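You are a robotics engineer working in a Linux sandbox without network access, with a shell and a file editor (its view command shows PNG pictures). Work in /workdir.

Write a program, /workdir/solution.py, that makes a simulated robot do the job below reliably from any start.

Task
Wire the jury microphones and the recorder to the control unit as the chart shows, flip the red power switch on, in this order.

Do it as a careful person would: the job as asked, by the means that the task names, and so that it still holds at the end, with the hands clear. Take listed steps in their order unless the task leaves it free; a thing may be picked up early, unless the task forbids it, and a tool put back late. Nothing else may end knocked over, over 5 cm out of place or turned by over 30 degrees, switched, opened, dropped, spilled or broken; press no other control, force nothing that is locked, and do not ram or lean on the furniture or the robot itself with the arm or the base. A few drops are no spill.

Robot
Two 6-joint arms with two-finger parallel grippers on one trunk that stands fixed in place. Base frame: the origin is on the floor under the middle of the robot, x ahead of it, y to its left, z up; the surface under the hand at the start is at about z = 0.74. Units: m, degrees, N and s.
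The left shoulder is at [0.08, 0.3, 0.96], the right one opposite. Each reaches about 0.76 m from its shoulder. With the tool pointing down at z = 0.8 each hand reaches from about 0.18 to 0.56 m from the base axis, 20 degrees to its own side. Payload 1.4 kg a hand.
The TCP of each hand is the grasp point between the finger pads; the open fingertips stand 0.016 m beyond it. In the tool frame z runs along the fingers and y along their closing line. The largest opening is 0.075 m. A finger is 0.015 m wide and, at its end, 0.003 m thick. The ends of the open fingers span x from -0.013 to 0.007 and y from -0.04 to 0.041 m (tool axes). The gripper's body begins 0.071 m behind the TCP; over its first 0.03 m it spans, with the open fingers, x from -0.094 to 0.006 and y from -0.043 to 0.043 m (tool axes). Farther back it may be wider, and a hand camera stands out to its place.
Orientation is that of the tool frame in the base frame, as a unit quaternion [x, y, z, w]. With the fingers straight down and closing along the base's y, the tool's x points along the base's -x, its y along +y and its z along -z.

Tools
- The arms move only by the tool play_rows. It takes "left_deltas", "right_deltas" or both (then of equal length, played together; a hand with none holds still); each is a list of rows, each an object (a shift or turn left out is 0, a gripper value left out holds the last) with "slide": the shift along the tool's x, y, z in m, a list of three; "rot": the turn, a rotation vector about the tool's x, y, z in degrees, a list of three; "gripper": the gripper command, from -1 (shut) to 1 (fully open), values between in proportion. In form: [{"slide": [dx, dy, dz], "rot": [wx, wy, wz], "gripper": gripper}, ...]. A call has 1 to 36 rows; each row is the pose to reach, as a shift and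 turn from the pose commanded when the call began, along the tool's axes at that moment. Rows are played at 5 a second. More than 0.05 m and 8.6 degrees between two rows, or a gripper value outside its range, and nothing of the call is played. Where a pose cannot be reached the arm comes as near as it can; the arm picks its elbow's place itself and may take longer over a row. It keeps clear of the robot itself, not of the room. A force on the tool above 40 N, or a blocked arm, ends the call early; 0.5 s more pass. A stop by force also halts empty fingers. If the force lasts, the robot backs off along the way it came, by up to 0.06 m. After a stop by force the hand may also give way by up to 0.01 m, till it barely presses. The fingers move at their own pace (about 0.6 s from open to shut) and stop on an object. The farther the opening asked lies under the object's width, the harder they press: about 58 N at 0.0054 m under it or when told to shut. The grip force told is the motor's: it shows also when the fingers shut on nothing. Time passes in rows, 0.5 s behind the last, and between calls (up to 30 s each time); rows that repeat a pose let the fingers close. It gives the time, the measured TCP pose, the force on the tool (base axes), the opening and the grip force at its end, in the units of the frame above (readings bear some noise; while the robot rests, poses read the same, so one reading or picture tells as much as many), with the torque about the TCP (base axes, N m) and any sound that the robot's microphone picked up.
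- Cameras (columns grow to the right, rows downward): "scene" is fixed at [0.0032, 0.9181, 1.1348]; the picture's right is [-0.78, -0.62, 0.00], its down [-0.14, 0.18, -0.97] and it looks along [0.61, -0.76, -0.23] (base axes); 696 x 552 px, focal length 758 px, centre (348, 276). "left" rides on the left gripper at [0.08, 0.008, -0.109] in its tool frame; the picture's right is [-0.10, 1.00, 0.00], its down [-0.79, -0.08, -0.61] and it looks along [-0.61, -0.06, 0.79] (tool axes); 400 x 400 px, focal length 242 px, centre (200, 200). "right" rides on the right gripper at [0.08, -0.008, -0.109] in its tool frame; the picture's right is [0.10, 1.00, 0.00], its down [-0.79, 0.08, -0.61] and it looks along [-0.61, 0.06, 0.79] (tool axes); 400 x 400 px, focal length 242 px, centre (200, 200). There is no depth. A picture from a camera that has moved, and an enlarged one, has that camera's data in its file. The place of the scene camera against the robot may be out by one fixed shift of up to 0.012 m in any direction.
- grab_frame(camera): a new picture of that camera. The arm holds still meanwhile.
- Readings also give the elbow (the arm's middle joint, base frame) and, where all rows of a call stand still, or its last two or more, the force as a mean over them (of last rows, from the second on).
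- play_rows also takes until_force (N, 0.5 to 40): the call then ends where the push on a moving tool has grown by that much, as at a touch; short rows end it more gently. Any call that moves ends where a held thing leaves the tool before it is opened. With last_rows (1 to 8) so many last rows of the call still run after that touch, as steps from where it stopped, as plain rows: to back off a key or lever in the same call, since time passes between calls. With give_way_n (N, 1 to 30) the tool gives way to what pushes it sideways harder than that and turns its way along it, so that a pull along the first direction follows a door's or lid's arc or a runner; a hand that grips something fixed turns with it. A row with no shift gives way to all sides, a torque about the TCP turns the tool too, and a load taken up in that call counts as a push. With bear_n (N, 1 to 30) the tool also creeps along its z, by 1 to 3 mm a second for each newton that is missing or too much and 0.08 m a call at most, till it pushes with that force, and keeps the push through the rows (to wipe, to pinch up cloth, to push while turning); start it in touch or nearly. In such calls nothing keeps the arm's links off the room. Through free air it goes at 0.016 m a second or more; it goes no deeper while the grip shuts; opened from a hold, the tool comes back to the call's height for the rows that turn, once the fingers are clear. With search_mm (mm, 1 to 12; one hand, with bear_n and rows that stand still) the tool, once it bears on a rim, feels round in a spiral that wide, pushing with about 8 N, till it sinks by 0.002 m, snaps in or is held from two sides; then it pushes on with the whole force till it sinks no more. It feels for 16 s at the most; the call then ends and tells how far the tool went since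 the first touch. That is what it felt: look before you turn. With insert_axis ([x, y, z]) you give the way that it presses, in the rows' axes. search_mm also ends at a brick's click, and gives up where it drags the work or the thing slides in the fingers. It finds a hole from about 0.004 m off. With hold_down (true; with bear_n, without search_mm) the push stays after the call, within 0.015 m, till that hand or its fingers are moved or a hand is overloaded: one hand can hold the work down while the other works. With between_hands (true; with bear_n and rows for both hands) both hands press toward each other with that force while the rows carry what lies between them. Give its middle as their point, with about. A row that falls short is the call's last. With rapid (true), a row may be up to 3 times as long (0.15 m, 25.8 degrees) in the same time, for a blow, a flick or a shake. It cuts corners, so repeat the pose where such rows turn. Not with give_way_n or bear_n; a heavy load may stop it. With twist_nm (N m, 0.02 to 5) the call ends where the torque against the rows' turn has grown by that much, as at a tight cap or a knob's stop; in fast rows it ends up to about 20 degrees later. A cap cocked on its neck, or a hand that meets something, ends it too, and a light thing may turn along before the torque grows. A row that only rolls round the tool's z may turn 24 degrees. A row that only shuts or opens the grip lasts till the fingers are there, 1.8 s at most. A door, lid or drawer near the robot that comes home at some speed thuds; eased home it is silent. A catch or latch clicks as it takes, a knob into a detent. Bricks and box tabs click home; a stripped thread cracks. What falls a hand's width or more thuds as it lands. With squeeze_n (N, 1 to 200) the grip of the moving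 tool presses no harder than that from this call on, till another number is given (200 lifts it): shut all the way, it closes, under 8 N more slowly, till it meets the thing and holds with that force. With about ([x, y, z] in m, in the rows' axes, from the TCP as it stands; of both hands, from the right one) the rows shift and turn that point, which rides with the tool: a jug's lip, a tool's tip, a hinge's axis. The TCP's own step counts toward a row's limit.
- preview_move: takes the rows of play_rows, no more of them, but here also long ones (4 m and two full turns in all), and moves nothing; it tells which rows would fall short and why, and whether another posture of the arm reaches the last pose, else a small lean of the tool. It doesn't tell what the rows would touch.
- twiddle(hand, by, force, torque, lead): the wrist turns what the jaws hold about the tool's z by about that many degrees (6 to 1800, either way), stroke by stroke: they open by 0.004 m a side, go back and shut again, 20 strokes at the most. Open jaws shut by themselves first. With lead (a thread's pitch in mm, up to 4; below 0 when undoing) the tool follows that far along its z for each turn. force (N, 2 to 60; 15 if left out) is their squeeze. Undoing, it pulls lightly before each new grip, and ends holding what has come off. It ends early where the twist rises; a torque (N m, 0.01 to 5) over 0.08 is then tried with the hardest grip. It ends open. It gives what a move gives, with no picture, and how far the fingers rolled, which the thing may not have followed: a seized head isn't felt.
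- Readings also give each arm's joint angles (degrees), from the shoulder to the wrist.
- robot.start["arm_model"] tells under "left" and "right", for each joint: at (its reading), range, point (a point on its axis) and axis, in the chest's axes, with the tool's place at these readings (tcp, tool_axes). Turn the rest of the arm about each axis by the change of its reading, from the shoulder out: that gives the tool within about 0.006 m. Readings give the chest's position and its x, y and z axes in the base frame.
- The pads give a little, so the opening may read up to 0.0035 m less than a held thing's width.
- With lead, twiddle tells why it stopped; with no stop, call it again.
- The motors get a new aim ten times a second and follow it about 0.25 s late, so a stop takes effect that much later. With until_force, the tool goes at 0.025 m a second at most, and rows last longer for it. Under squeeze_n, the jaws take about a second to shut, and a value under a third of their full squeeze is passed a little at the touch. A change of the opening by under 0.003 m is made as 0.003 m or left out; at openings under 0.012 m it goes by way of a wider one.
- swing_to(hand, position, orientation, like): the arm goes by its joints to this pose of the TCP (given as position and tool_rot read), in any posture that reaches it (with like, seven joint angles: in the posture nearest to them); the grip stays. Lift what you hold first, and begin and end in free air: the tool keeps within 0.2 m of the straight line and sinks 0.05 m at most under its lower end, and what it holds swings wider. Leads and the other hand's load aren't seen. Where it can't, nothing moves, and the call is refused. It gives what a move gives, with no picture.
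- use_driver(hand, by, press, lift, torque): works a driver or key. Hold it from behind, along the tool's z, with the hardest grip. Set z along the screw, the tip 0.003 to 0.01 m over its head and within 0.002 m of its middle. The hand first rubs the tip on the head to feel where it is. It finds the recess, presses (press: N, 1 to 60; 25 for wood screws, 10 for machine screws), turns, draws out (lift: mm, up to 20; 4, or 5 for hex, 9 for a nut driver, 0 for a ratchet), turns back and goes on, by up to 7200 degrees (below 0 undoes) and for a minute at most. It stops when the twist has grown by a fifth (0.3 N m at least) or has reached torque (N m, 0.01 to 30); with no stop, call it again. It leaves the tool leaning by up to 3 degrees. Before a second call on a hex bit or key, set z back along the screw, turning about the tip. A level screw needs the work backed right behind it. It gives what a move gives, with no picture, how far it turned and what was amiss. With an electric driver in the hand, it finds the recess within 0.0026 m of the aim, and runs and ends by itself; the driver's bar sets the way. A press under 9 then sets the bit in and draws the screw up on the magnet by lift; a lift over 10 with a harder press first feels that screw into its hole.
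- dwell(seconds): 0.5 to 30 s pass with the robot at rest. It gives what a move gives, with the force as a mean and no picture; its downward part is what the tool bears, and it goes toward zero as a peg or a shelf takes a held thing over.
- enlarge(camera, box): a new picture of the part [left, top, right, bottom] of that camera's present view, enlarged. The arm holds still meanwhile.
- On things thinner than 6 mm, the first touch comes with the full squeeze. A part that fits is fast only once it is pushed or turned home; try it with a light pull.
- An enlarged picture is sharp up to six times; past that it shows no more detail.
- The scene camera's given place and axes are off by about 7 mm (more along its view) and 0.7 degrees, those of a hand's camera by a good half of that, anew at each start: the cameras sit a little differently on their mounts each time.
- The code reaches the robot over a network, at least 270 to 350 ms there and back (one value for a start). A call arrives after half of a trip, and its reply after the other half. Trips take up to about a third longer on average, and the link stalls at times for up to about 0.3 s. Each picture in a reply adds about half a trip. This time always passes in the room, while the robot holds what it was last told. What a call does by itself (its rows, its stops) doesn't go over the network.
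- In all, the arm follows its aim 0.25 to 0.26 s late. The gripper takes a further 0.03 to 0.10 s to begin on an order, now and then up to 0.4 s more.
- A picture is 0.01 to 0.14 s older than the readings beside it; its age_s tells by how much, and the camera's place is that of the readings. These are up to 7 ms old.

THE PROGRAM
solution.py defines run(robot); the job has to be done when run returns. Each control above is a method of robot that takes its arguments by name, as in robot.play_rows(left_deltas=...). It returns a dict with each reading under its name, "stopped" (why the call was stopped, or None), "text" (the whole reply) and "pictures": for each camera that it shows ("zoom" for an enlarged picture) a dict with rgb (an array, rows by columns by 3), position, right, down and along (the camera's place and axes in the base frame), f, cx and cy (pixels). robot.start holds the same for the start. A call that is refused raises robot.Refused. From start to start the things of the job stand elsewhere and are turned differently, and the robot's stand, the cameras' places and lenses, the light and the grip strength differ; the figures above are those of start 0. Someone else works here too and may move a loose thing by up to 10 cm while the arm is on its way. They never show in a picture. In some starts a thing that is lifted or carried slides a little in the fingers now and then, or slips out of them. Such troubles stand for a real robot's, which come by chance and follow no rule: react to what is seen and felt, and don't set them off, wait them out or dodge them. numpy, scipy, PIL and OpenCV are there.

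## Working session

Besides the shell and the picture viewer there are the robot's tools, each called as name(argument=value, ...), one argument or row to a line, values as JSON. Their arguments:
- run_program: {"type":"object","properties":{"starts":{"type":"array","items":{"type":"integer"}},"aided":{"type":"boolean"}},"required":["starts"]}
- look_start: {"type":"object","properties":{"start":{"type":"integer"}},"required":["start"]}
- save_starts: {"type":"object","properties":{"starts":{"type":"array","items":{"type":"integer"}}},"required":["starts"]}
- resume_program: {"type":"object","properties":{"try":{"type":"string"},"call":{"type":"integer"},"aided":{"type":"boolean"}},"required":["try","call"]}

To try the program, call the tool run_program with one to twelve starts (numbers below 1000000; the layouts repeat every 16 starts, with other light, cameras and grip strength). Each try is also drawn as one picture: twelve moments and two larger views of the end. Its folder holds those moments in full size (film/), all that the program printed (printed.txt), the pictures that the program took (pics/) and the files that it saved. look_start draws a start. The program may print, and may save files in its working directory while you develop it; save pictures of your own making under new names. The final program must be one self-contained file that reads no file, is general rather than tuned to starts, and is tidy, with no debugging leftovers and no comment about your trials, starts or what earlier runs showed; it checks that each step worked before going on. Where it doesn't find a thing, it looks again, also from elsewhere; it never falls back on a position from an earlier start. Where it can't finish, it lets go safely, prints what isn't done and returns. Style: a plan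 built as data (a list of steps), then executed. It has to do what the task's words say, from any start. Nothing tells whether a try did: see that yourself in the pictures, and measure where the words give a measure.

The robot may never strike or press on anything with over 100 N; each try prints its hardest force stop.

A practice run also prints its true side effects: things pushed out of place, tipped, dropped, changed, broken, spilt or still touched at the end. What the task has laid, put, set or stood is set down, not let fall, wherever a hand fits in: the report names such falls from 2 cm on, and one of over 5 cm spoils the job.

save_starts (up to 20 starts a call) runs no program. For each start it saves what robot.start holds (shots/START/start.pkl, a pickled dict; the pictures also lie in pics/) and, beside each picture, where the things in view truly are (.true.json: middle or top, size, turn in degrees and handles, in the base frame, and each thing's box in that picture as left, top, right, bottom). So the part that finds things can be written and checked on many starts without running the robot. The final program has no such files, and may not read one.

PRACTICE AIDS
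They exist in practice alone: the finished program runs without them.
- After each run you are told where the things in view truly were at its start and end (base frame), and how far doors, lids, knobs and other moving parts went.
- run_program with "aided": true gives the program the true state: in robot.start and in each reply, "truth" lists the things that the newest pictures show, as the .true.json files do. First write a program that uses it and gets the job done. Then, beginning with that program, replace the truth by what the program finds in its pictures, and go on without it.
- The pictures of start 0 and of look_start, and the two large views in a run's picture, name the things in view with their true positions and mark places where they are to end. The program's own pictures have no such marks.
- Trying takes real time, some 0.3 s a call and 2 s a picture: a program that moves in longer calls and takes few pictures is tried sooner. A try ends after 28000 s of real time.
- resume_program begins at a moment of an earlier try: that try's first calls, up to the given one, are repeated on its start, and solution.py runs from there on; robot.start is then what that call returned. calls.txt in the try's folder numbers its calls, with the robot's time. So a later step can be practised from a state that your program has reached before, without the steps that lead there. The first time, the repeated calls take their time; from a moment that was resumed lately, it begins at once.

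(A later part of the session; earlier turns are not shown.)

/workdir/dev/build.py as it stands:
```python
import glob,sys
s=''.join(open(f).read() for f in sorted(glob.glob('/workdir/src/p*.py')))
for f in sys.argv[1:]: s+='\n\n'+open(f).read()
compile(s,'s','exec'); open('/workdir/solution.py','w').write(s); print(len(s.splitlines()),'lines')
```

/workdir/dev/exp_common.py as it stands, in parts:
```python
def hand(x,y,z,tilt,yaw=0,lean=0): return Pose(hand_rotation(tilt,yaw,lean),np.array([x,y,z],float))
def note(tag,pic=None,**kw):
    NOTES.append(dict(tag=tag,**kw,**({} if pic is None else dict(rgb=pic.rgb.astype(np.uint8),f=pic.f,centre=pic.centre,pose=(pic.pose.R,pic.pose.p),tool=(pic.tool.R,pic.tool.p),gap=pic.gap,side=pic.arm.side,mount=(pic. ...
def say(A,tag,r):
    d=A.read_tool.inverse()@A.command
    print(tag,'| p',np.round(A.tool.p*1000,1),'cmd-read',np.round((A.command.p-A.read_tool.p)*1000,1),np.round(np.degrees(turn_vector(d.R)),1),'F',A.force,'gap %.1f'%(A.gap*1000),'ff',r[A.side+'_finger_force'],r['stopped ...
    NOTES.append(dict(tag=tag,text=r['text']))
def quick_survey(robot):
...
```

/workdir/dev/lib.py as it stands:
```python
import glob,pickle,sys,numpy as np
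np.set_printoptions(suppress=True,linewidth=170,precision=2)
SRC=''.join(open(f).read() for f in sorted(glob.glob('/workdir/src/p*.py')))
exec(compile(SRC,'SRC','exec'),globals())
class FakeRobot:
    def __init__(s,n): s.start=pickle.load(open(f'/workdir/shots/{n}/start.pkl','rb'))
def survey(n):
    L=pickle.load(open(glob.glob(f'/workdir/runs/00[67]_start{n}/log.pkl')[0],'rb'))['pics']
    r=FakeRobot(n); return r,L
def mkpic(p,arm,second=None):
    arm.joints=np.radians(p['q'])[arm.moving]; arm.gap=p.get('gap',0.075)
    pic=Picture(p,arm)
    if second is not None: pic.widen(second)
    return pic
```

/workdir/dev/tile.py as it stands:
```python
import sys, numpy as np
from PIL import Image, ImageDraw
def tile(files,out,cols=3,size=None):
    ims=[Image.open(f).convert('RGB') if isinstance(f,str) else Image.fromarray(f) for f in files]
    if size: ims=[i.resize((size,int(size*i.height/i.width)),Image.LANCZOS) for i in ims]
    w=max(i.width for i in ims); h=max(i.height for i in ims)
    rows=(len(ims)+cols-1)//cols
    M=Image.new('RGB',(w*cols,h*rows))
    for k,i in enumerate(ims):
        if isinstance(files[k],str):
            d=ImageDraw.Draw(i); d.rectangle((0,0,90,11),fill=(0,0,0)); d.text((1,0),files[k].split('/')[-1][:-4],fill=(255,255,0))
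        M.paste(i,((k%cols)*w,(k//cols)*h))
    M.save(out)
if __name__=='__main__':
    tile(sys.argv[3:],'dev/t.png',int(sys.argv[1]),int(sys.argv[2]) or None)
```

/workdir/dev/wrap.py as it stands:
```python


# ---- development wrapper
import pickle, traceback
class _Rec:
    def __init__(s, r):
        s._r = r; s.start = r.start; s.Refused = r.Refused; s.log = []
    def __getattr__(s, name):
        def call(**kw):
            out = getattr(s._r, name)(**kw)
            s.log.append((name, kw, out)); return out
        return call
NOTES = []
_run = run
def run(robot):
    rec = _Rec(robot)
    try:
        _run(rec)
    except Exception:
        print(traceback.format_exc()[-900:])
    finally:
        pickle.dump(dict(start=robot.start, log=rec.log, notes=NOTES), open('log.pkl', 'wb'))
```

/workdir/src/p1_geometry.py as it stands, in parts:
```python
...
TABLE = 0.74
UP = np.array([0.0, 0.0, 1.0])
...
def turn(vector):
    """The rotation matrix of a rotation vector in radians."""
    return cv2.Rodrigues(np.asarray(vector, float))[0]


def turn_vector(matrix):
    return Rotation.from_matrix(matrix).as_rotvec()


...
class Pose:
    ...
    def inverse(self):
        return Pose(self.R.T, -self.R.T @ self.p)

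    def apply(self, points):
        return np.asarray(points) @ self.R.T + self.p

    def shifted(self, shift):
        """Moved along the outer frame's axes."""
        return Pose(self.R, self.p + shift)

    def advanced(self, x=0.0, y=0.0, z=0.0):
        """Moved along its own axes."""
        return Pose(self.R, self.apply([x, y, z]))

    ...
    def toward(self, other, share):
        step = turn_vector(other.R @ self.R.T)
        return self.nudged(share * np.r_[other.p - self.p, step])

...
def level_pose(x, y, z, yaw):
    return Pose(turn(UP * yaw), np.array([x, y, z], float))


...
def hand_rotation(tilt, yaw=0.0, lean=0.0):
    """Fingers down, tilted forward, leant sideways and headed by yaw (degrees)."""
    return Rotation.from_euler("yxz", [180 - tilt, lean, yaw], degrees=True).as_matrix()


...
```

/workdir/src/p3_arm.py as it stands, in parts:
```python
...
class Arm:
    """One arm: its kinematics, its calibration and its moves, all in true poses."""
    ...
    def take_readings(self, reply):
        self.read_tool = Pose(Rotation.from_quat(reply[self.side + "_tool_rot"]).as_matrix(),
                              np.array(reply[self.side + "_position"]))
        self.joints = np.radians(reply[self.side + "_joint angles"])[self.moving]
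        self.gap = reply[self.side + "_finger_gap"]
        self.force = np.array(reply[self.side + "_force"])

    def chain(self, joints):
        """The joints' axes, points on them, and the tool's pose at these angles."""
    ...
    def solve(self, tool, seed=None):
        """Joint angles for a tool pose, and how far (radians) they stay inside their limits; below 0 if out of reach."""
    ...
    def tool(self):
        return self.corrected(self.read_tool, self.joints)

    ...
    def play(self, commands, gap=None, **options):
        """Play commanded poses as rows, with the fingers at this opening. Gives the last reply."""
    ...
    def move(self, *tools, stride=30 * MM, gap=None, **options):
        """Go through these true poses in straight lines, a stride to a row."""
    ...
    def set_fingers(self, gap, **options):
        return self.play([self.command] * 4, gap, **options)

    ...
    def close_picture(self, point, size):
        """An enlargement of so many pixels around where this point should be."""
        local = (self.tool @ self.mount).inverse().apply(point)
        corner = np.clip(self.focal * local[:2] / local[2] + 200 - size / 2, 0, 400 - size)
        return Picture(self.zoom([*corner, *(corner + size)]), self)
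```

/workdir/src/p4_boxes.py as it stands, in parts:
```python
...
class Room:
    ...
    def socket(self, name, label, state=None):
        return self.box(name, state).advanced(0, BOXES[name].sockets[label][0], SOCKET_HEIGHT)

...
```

```bash
cd /workdir; export OMP_NUM_THREADS=1 OPENBLAS_NUM_THREADS=1
cat > dev/notes.py <<'E'
import sys,glob,pickle; sys.path.insert(0,'dev')
import numpy as np, cv2
from tile import tile
def load(run): return pickle.load(open(glob.glob(f'runs/{run}*/log.pkl')[0],'rb'))
def show(run,sel=None,cols=5,size=320):
    N=[n for n in load(run)['notes'] if 'rgb' in n]
    ims=[]
    for i,n in enumerate(N):
        if sel is not None and i not in sel and n['tag'] not in sel: continue
        im=n['rgb']; k=size/max(im.shape[:2]); im=cv2.resize(im,None,fx=k,fy=k,interpolation=cv2.INTER_AREA if k<1 else cv2.INTER_CUBIC)
        cv2.putText(im,f"{i} {n['tag']}",(3,14),0,0.5,(255,255,0),1); ims.append(im)
    tile(ims,'dev/t.png',cols)
if __name__=='__main__':
    sel=None if len(sys.argv)<5 else [int(a) if a.isdigit() else a for a in sys.argv[4:]]
    show(sys.argv[1],sel,int(sys.argv[2]),int(sys.argv[3]))
E
python dev/notes.py 008 6 300
python - <<'E'
import sys; sys.path.insert(0,'dev')
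from notes import *
D=load('008')
for n in D['notes']:
    if n['tag']=='bear': print(n['text'][:260].replace('\n',' | '),'...',n['text'][-200:].replace('\n',' | '),'\n')
print([k for k in D['log'][-5][2]], {k for l in D['log'] for k in l[2]})
E
```

```text
time: 72.8 | left_position: [0.5162, 0.2608, 0.7825] | left_tool_rot: [-0.014, 0.977, 0.011, 0.212] | left_force: [-9.0, 1.1, -1.4] | left_mean force: [-10.69, 0.08, 2.99] | left_torque: [-0.04, 0.11, -0.05] | left_finger_gap: 0.0128 | left_finger_force: 58.1 | left_joint ang ... 's z of: [130.0, -110.0] | the left tool went since the first touch: [0.0268, 0.0033, 0.0017] | chest position: [-0.0003, -0.0, 0.96] | chest axes: [[1.0, 0.0, 0.0002], [0.0, 1.0, 0.0], [-0.0002, 0.0, 1.0]] 

time: 79.6 | left_position: [0.5243, 0.266, 0.7844] | left_tool_rot: [0.017, 0.982, 0.012, 0.189] | left_force: [-0.9, -0.7, -2.8] | left_mean force: [-17.77, 1.56, 3.53] | left_torque: [0.11, -0.29, -0.03] | left_finger_gap: 0.0128 | left_finger_force: 57.4 | left_joint angl ... st axes: [[1.0, -0.0001, -0.0001], [0.0001, 1.0, 0.0], [0.0001, 0.0, 1.0]] | stopped in row 15 (left hand): it sank and bears again, or is held from two sides; the commanded pose is now the measured one 

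time: 136.7 | left_position: [0.3671, 0.3482, 0.9193] | left_tool_rot: [0.011, 0.979, 0.008, 0.205] | left_force: [3.1, 0.2, 0.5] | left_mean force: [3.05, 0.41, 0.36] | left_torque: [0.04, -0.02, 0.01] | left_finger_gap: 0.0299 | left_finger_force: 0.1 | left_joint angles: [ ...  z of: [100.0, -140.0] | the right tool went since the first touch: [0.0163, -0.0027, 0.0035] | chest position: [-0.0004, -0.0, 0.96] | chest axes: [[1.0, 0.0, 0.0003], [0.0, 1.0, 0.0], [-0.0003, 0.0, 1.0]] 

time: 154.4 | left_position: [0.3671, 0.3482, 0.9193] | left_tool_rot: [0.011, 0.979, 0.008, 0.205] | left_force: [3.8, 0.2, 0.4] | left_mean force: [3.0, 0.38, 0.34] | left_torque: [0.05, -0.06, -0.01] | left_finger_gap: 0.0299 | left_finger_force: 0.1 | left_joint angles: [ ... l's z of: [90.0, -140.0] | the right tool went since the first touch: [0.005, -0.0027, 0.0006] | chest position: [-0.0007, 0.0, 0.96] | chest axes: [[1.0, 0.0, 0.0008], [0.0, 1.0, 0.0], [-0.0008, 0.0, 1.0]] 

['stopped', 'text', 'time', 'left_position', 'left_tool_rot', 'left_force', 'left_torque', 'left_finger_gap', 'left_finger_force', 'left_joint angles', 'left_elbow', 'right_position', 'right_tool_rot', 'right_force', 'right_torque', 'right_finger_gap', 'right_finger_force', 'right_joint angles', 'right_elbow', "right joints allow a turn about the tool's z of", 'chest position', 'chest axes', 'pictures'] {'2.86 times; it has an f, cx and cy of its own', 'left_finger_force', 'right_finger_gap', 'right_elbow', 'left_force', 'chest axes', 'left_finger_gap', "right joints allow a turn about the tool's z of", 'taken', 'the left tool went since the first touch', 'stopped in row 15 (left hand)', 'pictures', 'right_torque', 'left_elbow', 'left_tool_rot', 'right_position', 'right_finger_force', 'left_position', 'time',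 '2.50 times; it has an f, cx and cy of its own', 'the right tool went since the first touch', 'left_joint angles', 'text', 'left_torque', 'right_tool_rot', 'chest position', '2.00 times; it has an f, cx and cy of its own', 'right_mean force', 'right_force', "left joints allow a turn about the tool's z of", 'left_mean force', '4.00 times; it has an f, cx and cy of its own', 'right_joint angles', 'stopped'}
```

View /workdir/dev/t.png

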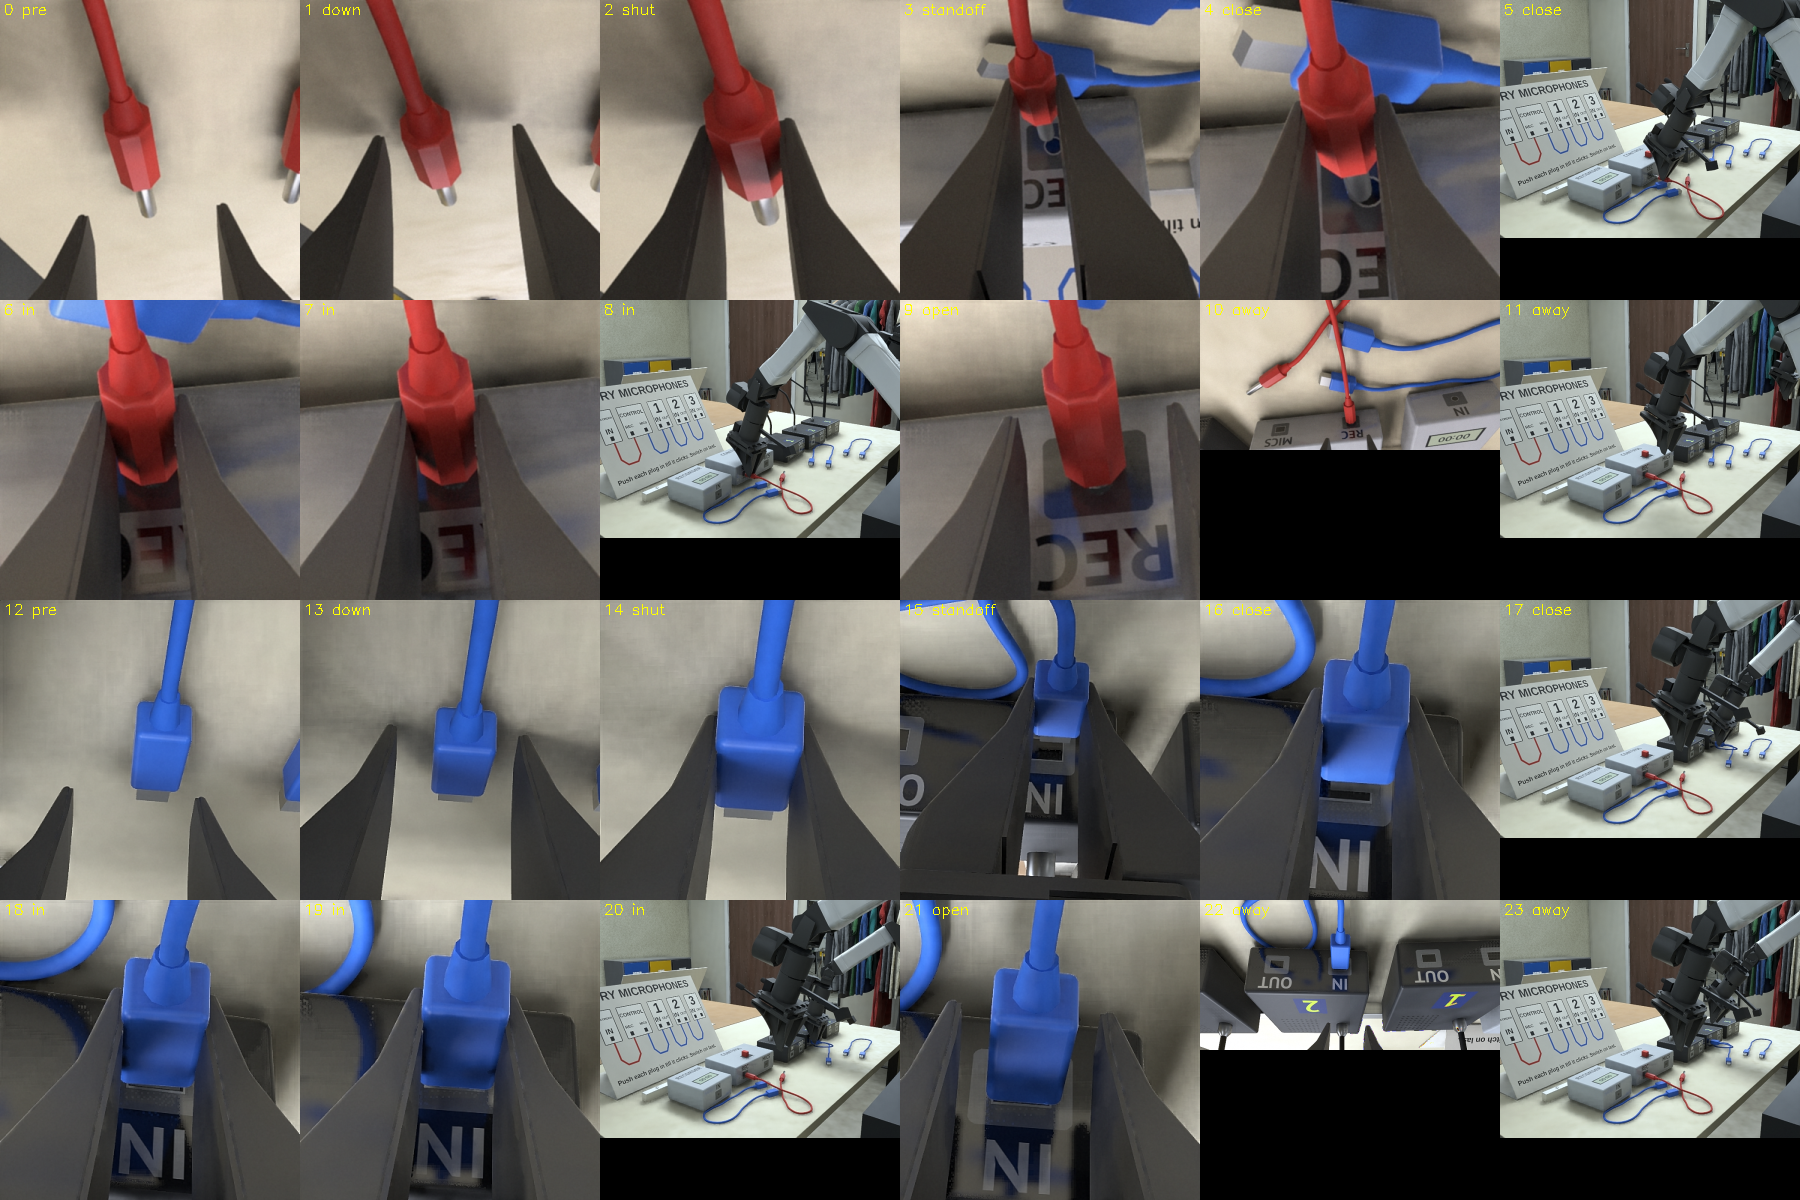

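```bash
cd /workdir; export OMP_NUM_THREADS=1 OPENBLAS_NUM_THREADS=1
python - <<'E'
import sys; sys.path.insert(0,'dev')
from notes import *
D=load('008')
np.set_printoptions(suppress=True,linewidth=200,precision=2)
for i,(name,kw,out) in enumerate(D['log']):
    if name!='play_rows' or i<24: continue
    side='left' if 'left_deltas' in kw else 'right'; rows=kw[side+'_deltas']
    print(i+1,side[0],len(rows),np.array(rows[-1]['slide'])*1000,np.array(rows[-1]['rot']),'b' if 'bear_n' in kw else '','t',out['time'],np.array(out[side+'_position'])*1000,np.array(out[side+'_joint angles'])[[0,1,3,4,5,6]],out[side+'_force'],out[side+'_torque'])
print([l[2]['text'] for l in D['log'] if 'click' in l[2]['text'] or 'sound' in l[2]['text'] or 'heard' in l[2]['text']])
m=D['start']['arm_model']['left']; print(np.array(m['point']),np.array(m['axis']),m['tcp'])
E
```

```text
25 l 17 [  34.8  -140.9   130.67] [39.6  -9.53 83.98]  t 40.6 [378.4 210.6 788.4] [  7.8  23.6 123.9  27.1  59.9 -86.3] [-1.0, -0.8, 1.7] [0.05, 0.03, 0.02]
27 l 5 [12.59 -1.22 21.41] [ 0. -0. -0.]  t 43.0 [379.2 209.9 762.2] [  7.9  28.2 125.   21.5  59.9 -86.3] [0.4, 0.7, 2.2] [0.02, 0.02, -0.01]
28 l 2 [-0.5  -0.51  0.98] [ 0.13 -0.17 -0.09]  t 44.3 [379.6 209.5 761.3] [  7.9  28.4 125.   21.3  59.9 -86.2] [-0.8, 1.2, 1.3] [0.06, 0.04, 0.02]
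29 l 2 [-0.64 -0.93 -0.01] [ 0.11 -0.15 -0.17]  t 45.6 [378.4 209.1 761.3] [  8.   28.3 125.   21.4  59.9 -86.2] [0.0, 0.5, 0.5] [0.06, -0.01, 0.0]
31 l 4 [0. 0. 0.] [0. 0. 0.]  t 48.1 [378.4 209.  761.4] [  8.1  28.4 124.9  21.5  59.9 -86.2] [-1.8, -0.5, 1.0] [0.06, -0.02, 0.02]
33 l 18 [ 38.29  88.53 -40.87] [-48.38   1.47 -83.36]  t 53.1 [467.3 254.5 781.7] [  7.5  28.6 121.6  -2.   94.7   7.7] [-3.2, 1.2, 1.1] [0.02, 0.02, -0.03]
35 l 3 [-12.42  -0.41   7.85] [-0.01 -0.06  0.05]  t 55.2 [484.1 253.7 782. ] [  7.2  31.  117.5  -0.9  94.7   7.6] [-3.6, -0.2, 0.4] [0.02, -0.04, -0.03]
36 l 2 [0.92 0.75 0.23] [-0.15  0.36  0.03]  t 56.5 [484.1 254.9 781.9] [  7.1  31.2 117.   -0.1  94.6   7.6] [-2.6, -1.0, 0.9] [0.03, -0.03, 0.02]
37 l 2 [ 0.92 -0.45  0.2 ] [ 0.   -0.22  0.1 ]  t 57.8 [483.1 254.1 780.9] [  7.2  31.3 117.2  -0.3  94.7   7.6] [-0.4, -0.2, 1.5] [0.03, 0.03, -0.04]
38 l 2 [-0.46  0.28 -0.15] [-0.02 -0.22 -0.01]  t 59.1 [482.3 254.4 780.2] [  7.3  31.2 117.6  -0.7  94.9   7.6] [1.4, 0.2, -0.2] [-0.03, 0.02, -0.04]
39 l 2 [-1.5  -0.07 -0.37] [ 0.05 -0.1  -0.15]  t 60.3 [484.  254.4 781.5] [  7.3  31.2 117.3  -0.7  94.8   7.6] [0.8, -0.2, -1.1] [0.01, -0.02, 0.0]
42 l 2 [0. 0. 0.] [0. 0. 0.]  t 62.7 [484.  254.4 781.4] [  7.3  31.2 117.3  -0.6  94.9   7.6] [0.6, -0.1, -0.2] [-0.01, -0.03, 0.01]
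43 l 15 [0. 0. 0.] [0. 0. 0.] b t 72.8 [516.2 260.8 782.5] [ 5.7 40.2 97.8 17.8 93.9  6.5] [-9.0, 1.1, -1.4] [-0.04, 0.11, -0.05]
45 l 15 [0. 0. 0.] [0. 0. 0.] b t 79.6 [524.3 266.  784.4] [ 5.  43.3 91.1 24.1 92.9  2.5] [-0.9, -0.7, -2.8] [0.11, -0.29, -0.03]
48 l 4 [0. 0. 0.] [0. 0. 0.]  t 82.5 [524.5 266.7 784.2] [ 5.  43.2 91.2 23.9 93.1  2.7] [1.2, -0.3, 0.8] [-0.04, -0.14, -0.04]
50 l 9 [ 26.99  -1.9  -95.6 ] [-0.36  0.02 -0.29]  t 85.8 [469.4 261.7 863.6] [  6.5  23.8 103.3  30.   93.9   4.3] [5.7, 0.0, -1.2] [-0.03, -0.02, -0.03]
54 l 6 [ 73.22  84.41 -89.55] [ 1.3  -0.77  0.22]  t 89.5 [367.2 348.3 919.3] [ -9.2  -1.8 120.9  37.4  86.9  -9.8] [3.4, 0.6, 0.4] [0.01, 0.0, 0.03]
55 r 20 [-66.94 367.44 169.57] [ -47.1    -6.89 -101.4 ]  t 94.4 [479.7  18.1 787. ] [ 32.4  65.1  48.8  59.9  60.6 -78.1] [-1.4, -1.1, 1.3] [-0.06, 0.01, -0.03]
57 r 5 [12.71  0.07 21.48] [ 0. -0.  0.]  t 96.9 [479.3  17.2 762.6] [ 32.3  66.7  51.3  55.8  60.6 -78.2] [-0.4, 0.2, 0.9] [-0.07, 0.0, -0.04]
58 r 2 [-3.83  3.67  2.62] [-0.44 -0.62 -0.62]  t 98.2 [475.4  19.7 759.8] [ 32.6  66.1  53.3  54.3  60.  -78.6] [6.5, 2.0, 1.2] [-0.08, 0.06, -0.04]
59 r 2 [-2.    0.92 -1.64] [-0.35  0.01  0.14]  t 99.4 [474.4  20.3 763.2] [ 32.7  66.3  52.1  55.8  60.  -78.7] [-4.7, -2.6, 0.4] [-0.06, -0.07, 0.0]
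60 r 2 [0.5  0.21 0.85] [ 0.08 -0.15  0.03]  t 100.7 [473.3  20.5 761.9] [ 32.6  66.4  52.3  55.6  59.4 -78.6] [3.7, 2.1, -0.1] [-0.08, 0.01, -0.03]
61 r 2 [ 0.35 -0.75 -0.61] [ 0.3   0.49 -0.26]  t 102.0 [472.1  21.1 760.5] [ 32.8  66.3  52.7  55.2  59.7 -78.7] [5.2, 2.7, -1.5] [-0.04, 0.04, -0.03]
63 r 4 [0. 0. 0.] [0. 0. 0.]  t 104.5 [472.7  20.6 760.2] [ 32.7  66.2  53.1  54.8  59.7 -78.7] [2.7, 1.6, -0.9] [-0.06, 0.02, 0.01]
65 r 22 [102.1   36.43 -75.05] [57.15  0.97 99.09]  t 110.3 [ 487.7 -108.2  774.5] [ 26.4  41.2  99.6  12.2 102.6  24.4] [-2.6, 1.0, 2.0] [-0.04, 0.07, 0.02]
67 r 4 [-14.04  -0.41   7.83] [-0.01 -0.01  0.  ]  t 112.5 [ 501.2 -109.   774.1] [ 25.5  43.8  94.6  15.4 102.1  24.1] [-4.0, -1.5, 1.0] [-0.01, 0.0, -0.05]
68 r 2 [-1.13  1.28 -1.09] [-0.14 -0.72 -0.54]  t 113.8 [ 501.1 -108.1  774.1] [ 25.6  43.7  94.9  14.9 102.1  23.8] [1.2, 1.8, 0.3] [0.04, -0.03, -0.04]
69 r 2 [-1.26  0.37 -1.01] [ 0.09 -0.48 -0.14]  t 115.1 [ 500.9 -107.4  773.9] [ 25.9  43.6  95.   14.7 102.6  23.8] [-1.6, -1.0, -0.2] [0.03, 0.02, -0.03]
70 r 2 [-1.56 -0.35 -1.04] [-0.2  -0.11  0.06]  t 116.4 [ 501.3 -108.8  774.8] [ 25.7  43.4  95.4  14.2 102.5  23.2] [3.0, 2.6, -0.5] [-0.01, -0.01, -0.03]
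71 r 2 [-0.73  1.03 -0.48] [0.01 0.11 0.35]  t 117.6 [ 501.7 -108.3  776.4] [ 25.7  43.4  94.7  15.3 102.5  23.4] [-3.8, -1.1, -0.7] [-0.01, -0.03, 0.0]
74 r 2 [0. 0. 0.] [0. 0. 0.]  t 120.0 [ 501.7 -108.3  776.4] [ 25.7  43.4  94.7  15.3 102.5  23.4] [-3.4, -0.6, -1.9] [-0.05, -0.01, -0.01]
75 r 15 [0. 0. 0.] [0. 0. 0.] b t 136.7 [ 522.5 -112.3  780.8] [22.6 51.9 75.5 33.5 97.2 21.5] [-18.5, -0.5, 0.9] [0.1, 0.08, -0.04]
77 r 15 [0. 0. 0.] [0. 0. 0.] b t 154.4 [ 528.  -115.3  779.6] [21.9 54.2 71.2 36.8 96.4 20.5] [-27.6, -2.1, 13.7] [-0.14, -0.76, -0.13]
80 r 4 [0. 0. 0.] [0. 0. 0.]  t 157.3 [ 528.  -115.3  779.4] [21.9 54.3 71.  36.9 96.4 20.5] [-28.7, -2.2, 14.8] [0.07, -0.98, 0.06]
82 r 9 [ 31.59   3.57 -94.48] [ 0.13  0.19 -0.13]  t 160.5 [ 522.4 -101.   855.1] [ 25.6  34.2  93.7  17.2 103.1  24.2] [1.0, 0.1, -1.1] [0.0, 0.03, 0.03]
86 r 10 [  82.9  -236.61  -94.58] [-0.41 -1.08 -0.47]  t 165.0 [ 393.1 -335.4  867.8] [ -9.3  -1.6 139.2   4.4  82.4  -3.9] [2.2, -0.4, -0.8] [-0.06, -0.02, -0.04]
[]
[[ 0.06  0.3  -0.04]
 [ 0.08  0.3   0.  ]
 [ 0.08  0.3   0.  ]
 [ 0.2   0.3   0.24]
 [ 0.44  0.3   0.17]
 [ 0.48  0.3   0.09]
 [ 0.44  0.3   0.06]] [[ 0.    0.   -1.  ]
 [ 0.    1.    0.  ]
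 [ 0.    0.    0.  ]
 [ 0.    1.    0.  ]
 [ 0.    1.    0.  ]
 [ 1.   -0.    0.01]
 [-0.01 -0.    1.  ]] [0.3995, 0.3, -0.0746]
```

```bash
cd /workdir; export OMP_NUM_THREADS=1 OPENBLAS_NUM_THREADS=1
cat > dev/stiff.py <<'E'
import sys; sys.path.insert(0,'dev')
from lib import *
from notes import load
D=load(sys.argv[1])
class R: start=D['start']
arms={k:Arm(R,k) for k in ('left','right')}
out={k:[] for k in arms}; dead=set()
for i,(name,kw,o) in enumerate(D['log']):
    if name!='play_rows': continue
    for side,A in arms.items():
        if side+'_deltas' not in kw: continue
        r=kw[side+'_deltas'][-1]
        A.command=A.command@Pose(turn(np.radians(r['rot'])),np.array(r['slide']))
        A.take_readings(o)
        if 'bear_n' in kw or o['stopped']: dead.add(side)
        if side in dead: continue
        ax,pt,now=A.chain(A.joints); J=np.hstack([np.cross(ax,now.p-pt),ax])
        qc,_=A.solve(A.command,A.joints); qr,_=A.solve(A.read_tool,A.joints)
        d=np.linalg.solve(J.T,np.r_[A.command.p-A.read_tool.p,turn_vector(A.command.R@A.read_tool.R.T)])
        tau=-J@np.r_[A.force,o[side+'_torque']]
        out[side].append((d,tau))
        if len(sys.argv)>2: print(i+1,side[0],np.degrees(d),tau)
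for side in arms:
    d,t=map(np.array,zip(*out[side]))
    print(side,len(d))
    for j in range(6):
        k,b=np.polyfit(d[:,j],t[:,j],1); print(' J%d k %.1f b %.2f res %.2f  d mean %.2f sd %.2f deg'%(j+1,k,b,np.std(t[:,j]-k*d[:,j]-b),np.degrees(d[:,j].mean()),np.degrees(d[:,j].std())))
E
python dev/stiff.py 008 v
```

```text
1 l [-0.48 -0.05 -0.16 -0.03 -0.23 -0.26] [-0.04  0.42  1.14  0.65 -0.01  0.05]
3 l [-0.27  0.23 -0.11 -0.21  0.08  0.06] [-0.1   0.1   0.53  0.33  0.07  0.  ]
6 r [-0.03  0.06 -0.27  0.09  0.11  0.2 ] [ 0.13  0.    0.77  0.7  -0.08  0.06]
8 r [-0.26 -0.1   0.37 -0.75  0.09 -0.33] [-0.13  0.43  1.55  0.92  0.07  0.03]
11 l [-0.23  0.41 -0.56  0.23 -0.54 -0.57] [ 0.04 -0.11 -0.82 -0.55 -0.   -0.07]
14 l [-0.16  0.24 -0.51  0.47  0.25 -0.03] [ 0.46 -0.63 -1.75 -1.18 -0.13  0.22]
17 l [-0.18  0.28 -0.5   0.63 -0.38 -0.54] [-0.11 -0.06 -0.73 -0.57  0.05 -0.08]
18 r [-0.1   0.68 -0.75 -0.15 -0.62 -0.41] [-0.41 -0.03 -0.71 -0.53  0.24 -0.14]
21 r [ 0.2  -0.03 -0.21  0.74  0.52  0.73] [ 0.44 -0.6  -1.67 -1.13 -0.1   0.22]
24 r [ 0.01 -0.25 -0.19  0.61 -0.13 -0.51] [-0.11 -0.62 -1.38 -0.76  0.03 -0.02]
25 l [ 0.21  0.43  0.02 -0.47 -0.08  0.11] [-0.32  0.33 -0.06 -0.21  0.19 -0.07]
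27 l [ 0.06  0.19 -0.01 -0.08 -0.18  0.1 ] [ 0.25  0.71  0.51  0.09 -0.04  0.02]
28 l [ 0.09  0.11  0.06  0.03 -0.33  0.25] [ 0.33  0.16 -0.22 -0.25 -0.17 -0.07]
29 l [ 0.01  0.11  0.    0.09 -0.5   0.23] [ 0.16  0.14  0.06 -0.01 -0.12  0.01]
31 l [ 0.    0.02  0.2  -0.2  -0.49  0.27] [-0.3  -0.02 -0.54 -0.38  0.11 -0.08]
33 l [ 0.05  0.26 -0.23 -0.16  0.24  0.28] [ 0.31 -0.19 -1.1  -0.68 -0.15  0.09]
35 l [-0.06  0.15 -0.21  0.43  0.07 -0.05] [-0.28 -0.43 -1.29 -0.73  0.09  0.03]
36 l [ 0.05  0.07  0.24 -0.14  0.16 -0.08] [-0.52 -0.04 -0.72 -0.45  0.16 -0.04]
37 l [ 0.02 -0.01  0.39 -0.42  0.2  -0.11] [-0.14  0.51  0.22  0.02  0.03  0.04]
38 l [-0.03 -0.05  0.17 -0.28  0.13 -0.02] [ 0.11  0.15  0.48  0.28 -0.01  0.02]
39 l [-0.01 -0.06  0.17 -0.1   0.18  0.13] [-0.05 -0.28  0.05  0.1   0.02 -0.  ]
42 l [-0.01 -0.08  0.16 -0.08  0.18  0.13] [-0.    0.06  0.22  0.15  0.01 -0.02]
55 r [ 0.31 -1.08  2.2  -0.96 -0.67 -0.43] [ 0.05  0.31 -0.2  -0.44 -0.01 -0.12]
57 r [ 0.37 -0.66  1.53 -0.74 -0.66 -0.37] [-0.17  0.37  0.13 -0.08  0.04 -0.06]
58 r [ 0.47 -0.6   0.79  0.29 -0.7  -0.32] [ 1.29  1.82  2.23  1.49 -0.32  0.22]
59 r [ 0.43 -0.72  1.3  -0.17 -0.83 -0.3 ] [-0.43 -0.83 -1.49 -1.25  0.01 -0.21]
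60 r [ 0.52 -0.95  1.6  -0.52 -0.27 -0.33] [ 0.35  0.74  1.21  0.96 -0.13  0.14]
61 r [ 0.37 -1.01  1.28 -0.37 -0.1  -0.28] [ 0.59  0.35  1.34  1.32 -0.2   0.2 ]
63 r [ 0.47 -0.98  1.16 -0.2  -0.05 -0.2 ] [ 0.19  0.13  0.68  0.69 -0.11  0.12]
65 r [ 0.31 -0.16 -0.09  0.64  0.26  0.18] [-0.95  0.47 -0.25 -0.37  0.3  -0.01]
67 r [ 0.26 -0.35  0.51 -0.83  0.3  -0.48] [-0.05 -0.34 -1.33 -0.93 -0.02  0.03]
68 r [ 0.39 -0.62  0.77 -1.2   0.63 -0.57] [-0.52  0.53  0.83  0.5   0.2  -0.13]
69 r [ 0.25 -0.85  0.8  -1.22  0.42 -0.69] [ 0.16 -0.45 -0.77 -0.46 -0.03  0.  ]
70 r [ 0.29 -0.76  0.37 -0.76  0.39 -0.26] [-0.54  0.48  1.31  0.86  0.19 -0.14]
71 r [ 0.33 -0.81  0.77 -1.4   0.38 -0.02] [-0.24 -1.01 -1.64 -0.94  0.07  0.05]
74 r [ 0.33 -0.81  0.77 -1.4   0.38 -0.02] [-0.38 -1.5  -1.79 -0.92  0.11  0.04]
left 17
 J1 k -6.5 b -0.02 res 0.26  d mean -0.05 sd 0.16 deg
 J2 k -18.1 b 0.09 res 0.32  d mean 0.13 sd 0.16 deg
 J3 k 78.4 b -0.16 res 0.64  d mean -0.05 sd 0.27 deg
 J4 k -49.0 b -0.21 res 0.37  d mean -0.02 sd 0.30 deg
 J5 k 1.1 b 0.01 res 0.10  d mean -0.07 sd 0.28 deg
 J6 k 2.1 b 0.00 res 0.07  d mean -0.01 sd 0.25 deg
right 19
 J1 k 27.7 b -0.16 res 0.47  d mean 0.26 sd 0.20 deg
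 J2 k -4.0 b -0.02 res 0.73  d mean -0.53 sd 0.45 deg
 J3 k 20.0 b -0.30 res 1.23  d mean 0.67 sd 0.73 deg
 J4 k 3.0 b 0.00 res 0.87  d mean -0.44 sd 0.67 deg
 J5 k 5.5 b 0.02 res 0.14  d mean -0.03 sd 0.46 deg
 J6 k 9.5 b 0.05 res 0.11  d mean -0.23 sd 0.32 deg
```

```bash
cd /workdir; export OMP_NUM_THREADS=1 OPENBLAS_NUM_THREADS=1
cat > dev/exp2.py <<'E'
def sz(robot,tag,box):
    r=robot.enlarge(camera='scene',box=box)
    NOTES.append(dict(tag=tag,rgb=r['pictures']['zoom']['rgb'],truth=r.get('truth')))
def try_plug(robot,A,room,cx,cy,yaw,back,pin,name,label,box):
    yaw=np.radians(yaw+90); plug=level_pose(cx,cy,TABLE+0.007,yaw).advanced(back)
    G=Pose(hand_rotation(30),np.array([-0.0195,0,0.012]))
    A.move((plug@G).shifted(UP*0.06),(plug@G).shifted(UP*0.025),gap=0.036)
    A.move(plug@G,stride=0.008)
    A.set_fingers(0)
    held=A.tool.inverse()@plug
    note('shut',A.close_picture(plug.apply([-0.014,0,0]),100))
    sock=room.socket(name,label)
    def at(d): return sock.advanced(-d)@held.inverse()
    up=A.tool.shifted(UP*0.03); mid=up.toward(at(pin+0.03).shifted(UP*0.012),0.5)
    A.move(up,mid,at(pin+0.03).shifted(UP*0.012),at(pin+0.02),stride=0.02)
    A.move(at(pin+0.004),stride=0.008)
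    note('close',A.close_picture((A.tool@held).p,100)); sz(robot,'close',box)
    for k in range(26):
        now=sock.inverse()@A.tool@held
        want=at(-now.p[0]-(0.003 if k<5 else 0.005))
        r=A.play([A.command@A.tool.inverse()@want]*2)
        now=sock.inverse()@A.tool@held
        d=A.read_tool.inverse()@A.command
        extra=[l for l in r['text'].split('\n') if not l.startswith(('left','right','chest','time'))]
        print(k,np.round(now.p*1000,1),np.round(np.degrees(turn_vector(now.R)),1),'| cmd',np.round((A.command.p-A.read_tool.p)*1000),np.round(np.degrees(turn_vector(d.R))[1],1),'F',A.force,extra or '')
        if k%5==4: sz(robot,'k%d'%k,box)
        if A.force[0]<-30 or r['stopped']: break
    note('in',A.close_picture((A.tool@held).p,100)); sz(robot,'in',box)
    r=A.move(A.tool,stride=0.008); say(A,'relaxed',r)
    A.set_fingers(0.03)
    note('open',A.close_picture(sock.p,100))
    A.move(A.tool.shifted(UP*0.03-0.02*sock.R[:,0]),A.tool.shifted(UP*0.08-0.06*sock.R[:,0]),stride=0.015)
    A.move(hand(0.36,A.sign*0.35,0.92,20)); sz(robot,'away',box)
def run(robot):
    arms,room=quick_survey(robot)
    try_plug(robot,arms['left'],room,0.444,0.284,158,0.0135,0.013,'control','MICS',[320,310,450,440])
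    try_plug(robot,arms['right'],room,0.4675,0.028,22,0.0135,0.013,'microphone 2','IN',[430,260,560,390])
E
python dev/build.py dev/exp_common.py dev/exp2.py dev/wrap.py
```

```text
804 lines
```

run_program(
  starts=[0],
  aided=true,
)

```text
start 0: the program ran to its end; ended at 168 s after 118 calls; force stops 0; side effects: none; picture: runs/009_start0/film.png
truly, at the start (base frame, m): blue lead middle [0.485, 0.389, 0.743]; blue plug middle [0.444, 0.28, 0.747], turned 158.0 degrees; blue plug middle [0.494, 0.26, 0.747], turned 158.0 degrees; blue lead middle [0.488, -0.098, 0.743]; blue plug middle [0.418, 0.005, 0.747], turned 22.0 degrees; blue plug middle [0.468, 0.025, 0.747], turned 22.0 degrees; blue lead middle [0.412, -0.253, 0.743]; blue plug middle [0.362, -0.138, 0.747], turned 11.0 degrees; blue plug middle [0.415, -0.128, 0.747], turned 11.0 degrees; red lead middle [0.395, 0.327, 0.743]; red plug middle [0.372, 0.198, 0.747], turned 177.0 degrees; red plug middle [0.426, 0.195, 0.747], turned 177.0 degrees; red power switch middle [0.571, 0.22, 0.807], slid to 0.0 (shut 0.0, open 0.014); right jury microphone middle [0.657, -0.305, 0.863], turned -90.0 degrees; recorder middle [0.581, 0.403, 0.769], turned -85.0 degrees; control unit middle [0.596, 0.214, 0.769], turned -87.0 degrees
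truly, at the end (base frame, m): blue lead middle [0.485, 0.389, 0.743]; blue plug middle [0.444, 0.28, 0.747], turned 158.0 degrees; blue plug middle [0.494, 0.26, 0.747], turned 158.0 degrees; blue lead middle [0.482, -0.119, 0.747]; blue plug middle [0.418, 0.005, 0.747], turned 22.0 degrees; blue plug middle [0.529, -0.109, 0.766], turned -94.0 degrees; blue lead middle [0.412, -0.253, 0.743]; blue plug middle [0.362, -0.138, 0.747], turned 11.0 degrees; blue plug middle [0.415, -0.128, 0.747], turned 11.0 degrees; red lead middle [0.395, 0.327, 0.743]; red plug middle [0.372, 0.198, 0.747], turned 177.0 degrees; red plug middle [0.426, 0.195, 0.747], turned 177.0 degrees; red power switch middle [0.571, 0.22, 0.807], slid to 0.0 (shut 0.0, open 0.014); right jury microphone middle [0.657, -0.305, 0.863], turned -90.0 degrees; recorder middle [0.581, 0.403, 0.769], turned -85.0 degrees; control unit middle [0.596, 0.214, 0.769], turned -87.0 degrees
truly, parts that move: red power switch slides from 0 (shut) to 14 (open) mm: 0 at the start, 0 to 0 on the way, 0 at the end
5 0.  2.4] F [-7.9  0.6 -1.6] gap 0.0 ff 43.9 None []
0 [-15.8  -0.2  -0.3] [-0.2  0.4  0.1] | cmd [ 2. -0. -0.] -0.5 F [-6.6 -3.   2.8] 
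1 [-15.   -0.4  -0.1] [-0.3  0.8  0.1] | cmd [ 4.  0. -0.] -1.2 F [-6.9 -2.9  3.8] 
2 [-13.9  -0.6  -0.2] [-0.2  0.   0.2] | cmd [ 6.  1. -0.] -1.3 F [-4.9 -0.8  5. ] 
3 [-12.7  -0.5  -0.6] [-0.1  0.2 -0. ] | cmd [7. 1. 1.] -1.5 F [-7.3 -2.2  5.7] 
4 [-11.3  -0.7  -0.6] [-0.3  0.6 -0. ] | cmd [9. 2. 1.] -2.1 F [-8.7 -1.8  5.6] 
5 [-10.1  -0.7  -0.9] [-0.4  0.8  0.1] | cmd [12.  3.  2.] -2.9 F [-11.1  -2.3   8.7] 
6 [-9.  -0.6 -0.8] [-0.2  1.   0. ] | cmd [16.  3.  2.] -3.9 F [-9.4 -1.6 10.2] 
7 [-8.  -1.  -1.1] [-0.2  0.8 -0. ] | cmd [20.  4.  3.] -4.6 F [-14.3  -1.7  12.8] 
8 [-6.8 -0.7 -0.9] [-0.2  0.9  0.2] | cmd [23.  5.  4.] -5.5 F [-13.1  -2.3  11.4] 
9 [-4.5 -1.2 -0.9] [-0.1  0.6  0.2] | cmd [26.  6.  5.] -6.2 F [-13.9  -2.9  11.3] ['heard: snap']
10 [-3.1 -0.6 -1.2] [-0.4  0.9  0.1] | cmd [29.  6.  7.] -7.0 F [-14.3  -3.3  12.1] 
11 [-2.5 -1.2 -1.1] [-0.3  1.   0.1] | cmd [33.  7.  8.] -8.0 F [-18.8  -2.5  13.6] 
12 [-1.7 -1.1 -1.4] [-0.3  0.8 -0. ] | cmd [37.  8. 10.] -8.8 F [-18.4  -3.7  15.2] 
13 [-0.6 -0.9 -1.1] [-0.3  0.9 -0. ] | cmd [41.  9. 11.] -9.7 F [-16.4  -1.6  14. ] 
14 [ 0.  -1.4 -1.4] [-0.5  1.2 -0.2] | cmd [45. 10. 13.] -11.0 F [-17.2   0.   15.9] 
15 [ 6.8  0.6 -1.7] [ 0.4 -0.1 -0.2] | cmd [43.  9. 16.] -10.8 F [-13.6  -0.8  13.7] 
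16 [ 7.2 -0.  -1.7] [ 0.2  0.3 -0.1] | cmd [47.  9. 18.] -11.1 F [-22.1  -4.   13.8] 
17 [ 7.7 -0.6 -1.2] [-0.1  1.  -0.1] | cmd [51.  9. 20.] -12.1 F [-23.1  -2.6  11. ] 
18 [ 8.  -0.9 -1.2] [-0.2  1.1 -0. ] | cmd [55. 10. 21.] -13.3 F [-23.3  -2.8  12.7] 
19 [ 8.3 -0.7 -1.8] [-0.1  1.5  0.2] | cmd [59. 11. 24.] -14.8 F [-27.6  -3.1  15.2] 
20 [ 8.2 -0.6 -1.6] [-0.2  1.3  0.4] | cmd [63. 11. 26.] -16.0 F [-17.5   1.7  16.8] 
21 [ 8.5 -0.8 -1.9] [-0.2  1.1  0.4] | cmd [67. 12. 29.] -17.1 F [-19.9   0.3  19.6] 
22 [ 8.8 -0.7 -1.8] [-0.1  1.   0.4] | cmd [71. 12. 31.] -18.2 F [-21.8  -0.7  20.4] 
23 [ 9.1 -0.6 -1.8] [-0.3  1.1  0.2] | cmd [75. 13. 34.] -19.3 F [-22.    0.1  21.3] 
24 [ 9.4 -0.6 -1.7] [-0.3  1.   0.2] | cmd [79. 13. 37.] -20.3 F [-23.6  -0.1  19.3] 
25 [ 3.1 -0.6 -1.7] [-0.2  2.7  0.3] | cmd [0. 0. 0.] 0.0 F [-0.3  0.8  1.7] ['stops so far: 1', 'stopped in row 2 (right hand): the arm was blocked; the commanded pose is now the measured one']
relaxed | p [ 518.9 -106.6  775.9] cmd-read [-0.2  0.1  0.2] [0.  0.3 0.1] F [0.7 0.6 4.8] gap 15.9 ff 58.6 None []
```

```bash
cd /workdir; export OMP_NUM_THREADS=1 OPENBLAS_NUM_THREADS=1
head -34 runs/009_start0/printed.txt | cut -c1-170; python dev/notes.py 009 6 300
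```

```text
0 [-6.2  1.3  0.5] [ 0.   0.2 -0.1] | cmd [ -7.  -6. -40.] 0.3 F [-0.6 -0.8  2. ] 
1 [-4.6 -0.4 -2.1] [ 0.2  0.2 -0.2] | cmd [ -6.  -6. -38.] 0.1 F [-4.2  2.2  0.5] 
2 [-0.8 -0.1 -0.3] [-0.2 -0.1 -0.1] | cmd [ -6.  -6. -37.] 0.1 F [-2.3  0.4  0.4] 
3 [ 3.5 -1.2  1.4] [-0.3 -0.4  0. ] | cmd [ -7.  -6. -39.] 0.5 F [-4.3  1.   0.4] 
4 [ 5.6 -0.7 -0.1] [0.1 0.3 0.1] | cmd [ -7.  -5. -38.] 0.2 F [-4.7  1.7  0.5] 
5 [10.4  0.3  0.4] [-0.   0.2  0.3] | cmd [ -7.  -6. -39.] 0.0 F [ 0.2 -0.4  0.3] 
6 [14.2  0.4 -0.1] [ 0.1 -0.  -0.1] | cmd [ -5.  -6. -39.] 0.0 F [-3.8  0.7  0.7] 
7 [20.2 -0.8 -0.3] [ 0.  -0.3 -0.2] | cmd [ -6.  -6. -38.] 0.3 F [-3.6  1.   1.3] 
8 [24.1 -0.   1.6] [ 0.1 -0.   0. ] | cmd [ -5.  -6. -39.] 0.3 F [-4.1  0.8  0.5] 
9 [29.6 -0.1 -0.5] [-0.  -0.   0.2] | cmd [ -6.  -7. -39.] 0.4 F [-4.2  0.8  1. ] 
10 [34.9  0.8 -0.2] [-0.  -0.   0.2] | cmd [ -6.  -8. -38.] 0.4 F [-4.1  1.4  1.1] 
11 [40.  -0.8  0.4] [-0.  -0.   0.2] | cmd [ -6.  -8. -39.] 0.4 F [-4.2  1.2  0.3] 
12 [45.  -0.2  0.3] [-0.4  0.  -0.4] | cmd [ -6.  -9. -39.] 0.4 F [-5.5  1.7  0.8] 
13 [50.  -1.5  1. ] [-0.1  0.1 -0.5] | cmd [ -6.  -8. -40.] 0.2 F [-5.9  1.3 -0.2] 
14 [55.3 -0.4 -1. ] [ 0.   0.1 -0.1] | cmd [ -7.  -8. -39.] 0.1 F [-5.2  1.4 -0.8] 
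15 [59.5  0.2  0.8] [0.1 0.  0.2] | cmd [ -6.  -8. -39.] 0.1 F [-5.   1.4  0.3] 
16 [64.3 -0.9  0. ] [0.1 0.  0.2] | cmd [ -6.  -8. -39.] 0.1 F [-6.2  1.2  0.2] 
17 [69.4  0.9 -0. ] [ 0.  -0.1  0.3] | cmd [ -6.  -9. -39.] 0.2 F [-5.8  1.3 -0.2] 
18 [74.7  0.1  0.4] [ 0.   0.  -0.2] | cmd [ -6.  -9. -39.] 0.2 F [-7.6  1.3 -0.2] 
19 [79.2  0.9  0.1] [ 0.2 -0.1 -0. ] | cmd [ -5. -10. -39.] 0.3 F [ 0.6 -1.1  1.1] 
20 [85.  -0.7 -0.3] [-0.  0.  0.] | cmd [ -6. -10. -39.] 0.3 F [-6.5  1.   0.1] 
21 [90.   0.1  0.7] [-0.1 -0.1  0.1] | cmd [ -6. -11. -39.] 0.4 F [-7.8  1.2 -0.4] 
22 [94.9 -0.1  0.7] [-0.2 -0.2  0.2] | cmd [ -6. -11. -40.] 0.6 F [-6.6  1.   0.3] 
23 [100.   -0.8   0.1] [ 0.1  0.1 -0.3] | cmd [ -6. -11. -40.] 0.5 F [-5.9  1.4  0.4] 
24 [ 1.046e+02 -0.000e+00 -1.000e-01] [ 0.2  0.  -0.1] | cmd [ -6. -11. -40.] 0.5 F [-7.5  1.4  0.2] 
25 [110.2   0.5   0.2] [-0.2  0.  -0. ] | cmd [ -7. -12. -40.] 0.5 F [ 1.  -0.8  1. ] 
relaxed | p [634.3 180.5 855.1] cmd-read [ -5.8 -11.6 -39.6] [1.5 0.  2.4] F [-7.9  0.6 -1.6] gap 0.0 ff 43.9 None []
0 [-15.8  -0.2  -0.3] [-0.2  0.4  0.1] | cmd [ 2. -0. -0.] -0.5 F [-6.6 -3.   2.8] 
1 [-15.   -0.4  -0.1] [-0.3  0.8  0.1] | cmd [ 4.  0. -0.] -1.2 F [-6.9 -2.9  3.8] 
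2 [-13.9  -0.6  -0.2] [-0.2  0.   0.2] | cmd [ 6.  1. -0.] -1.3 F [-4.9 -0.8  5. ] 
3 [-12.7  -0.5  -0.6] [-0.1  0.2 -0. ] | cmd [7. 1. 1.] -1.5 F [-7.3 -2.2  5.7] 
4 [-11.3  -0.7  -0.6] [-0.3  0.6 -0. ] | cmd [9. 2. 1.] -2.1 F [-8.7 -1.8  5.6] 
5 [-10.1  -0.7  -0.9] [-0.4  0.8  0.1] | cmd [12.  3.  2.] -2.9 F [-11.1  -2.3   8.7] 
6 [-9.  -0.6 -0.8] [-0.2  1.   0. ] | cmd [16.  3.  2.] -3.9 F [-9.4 -1.6 10.2] 
```

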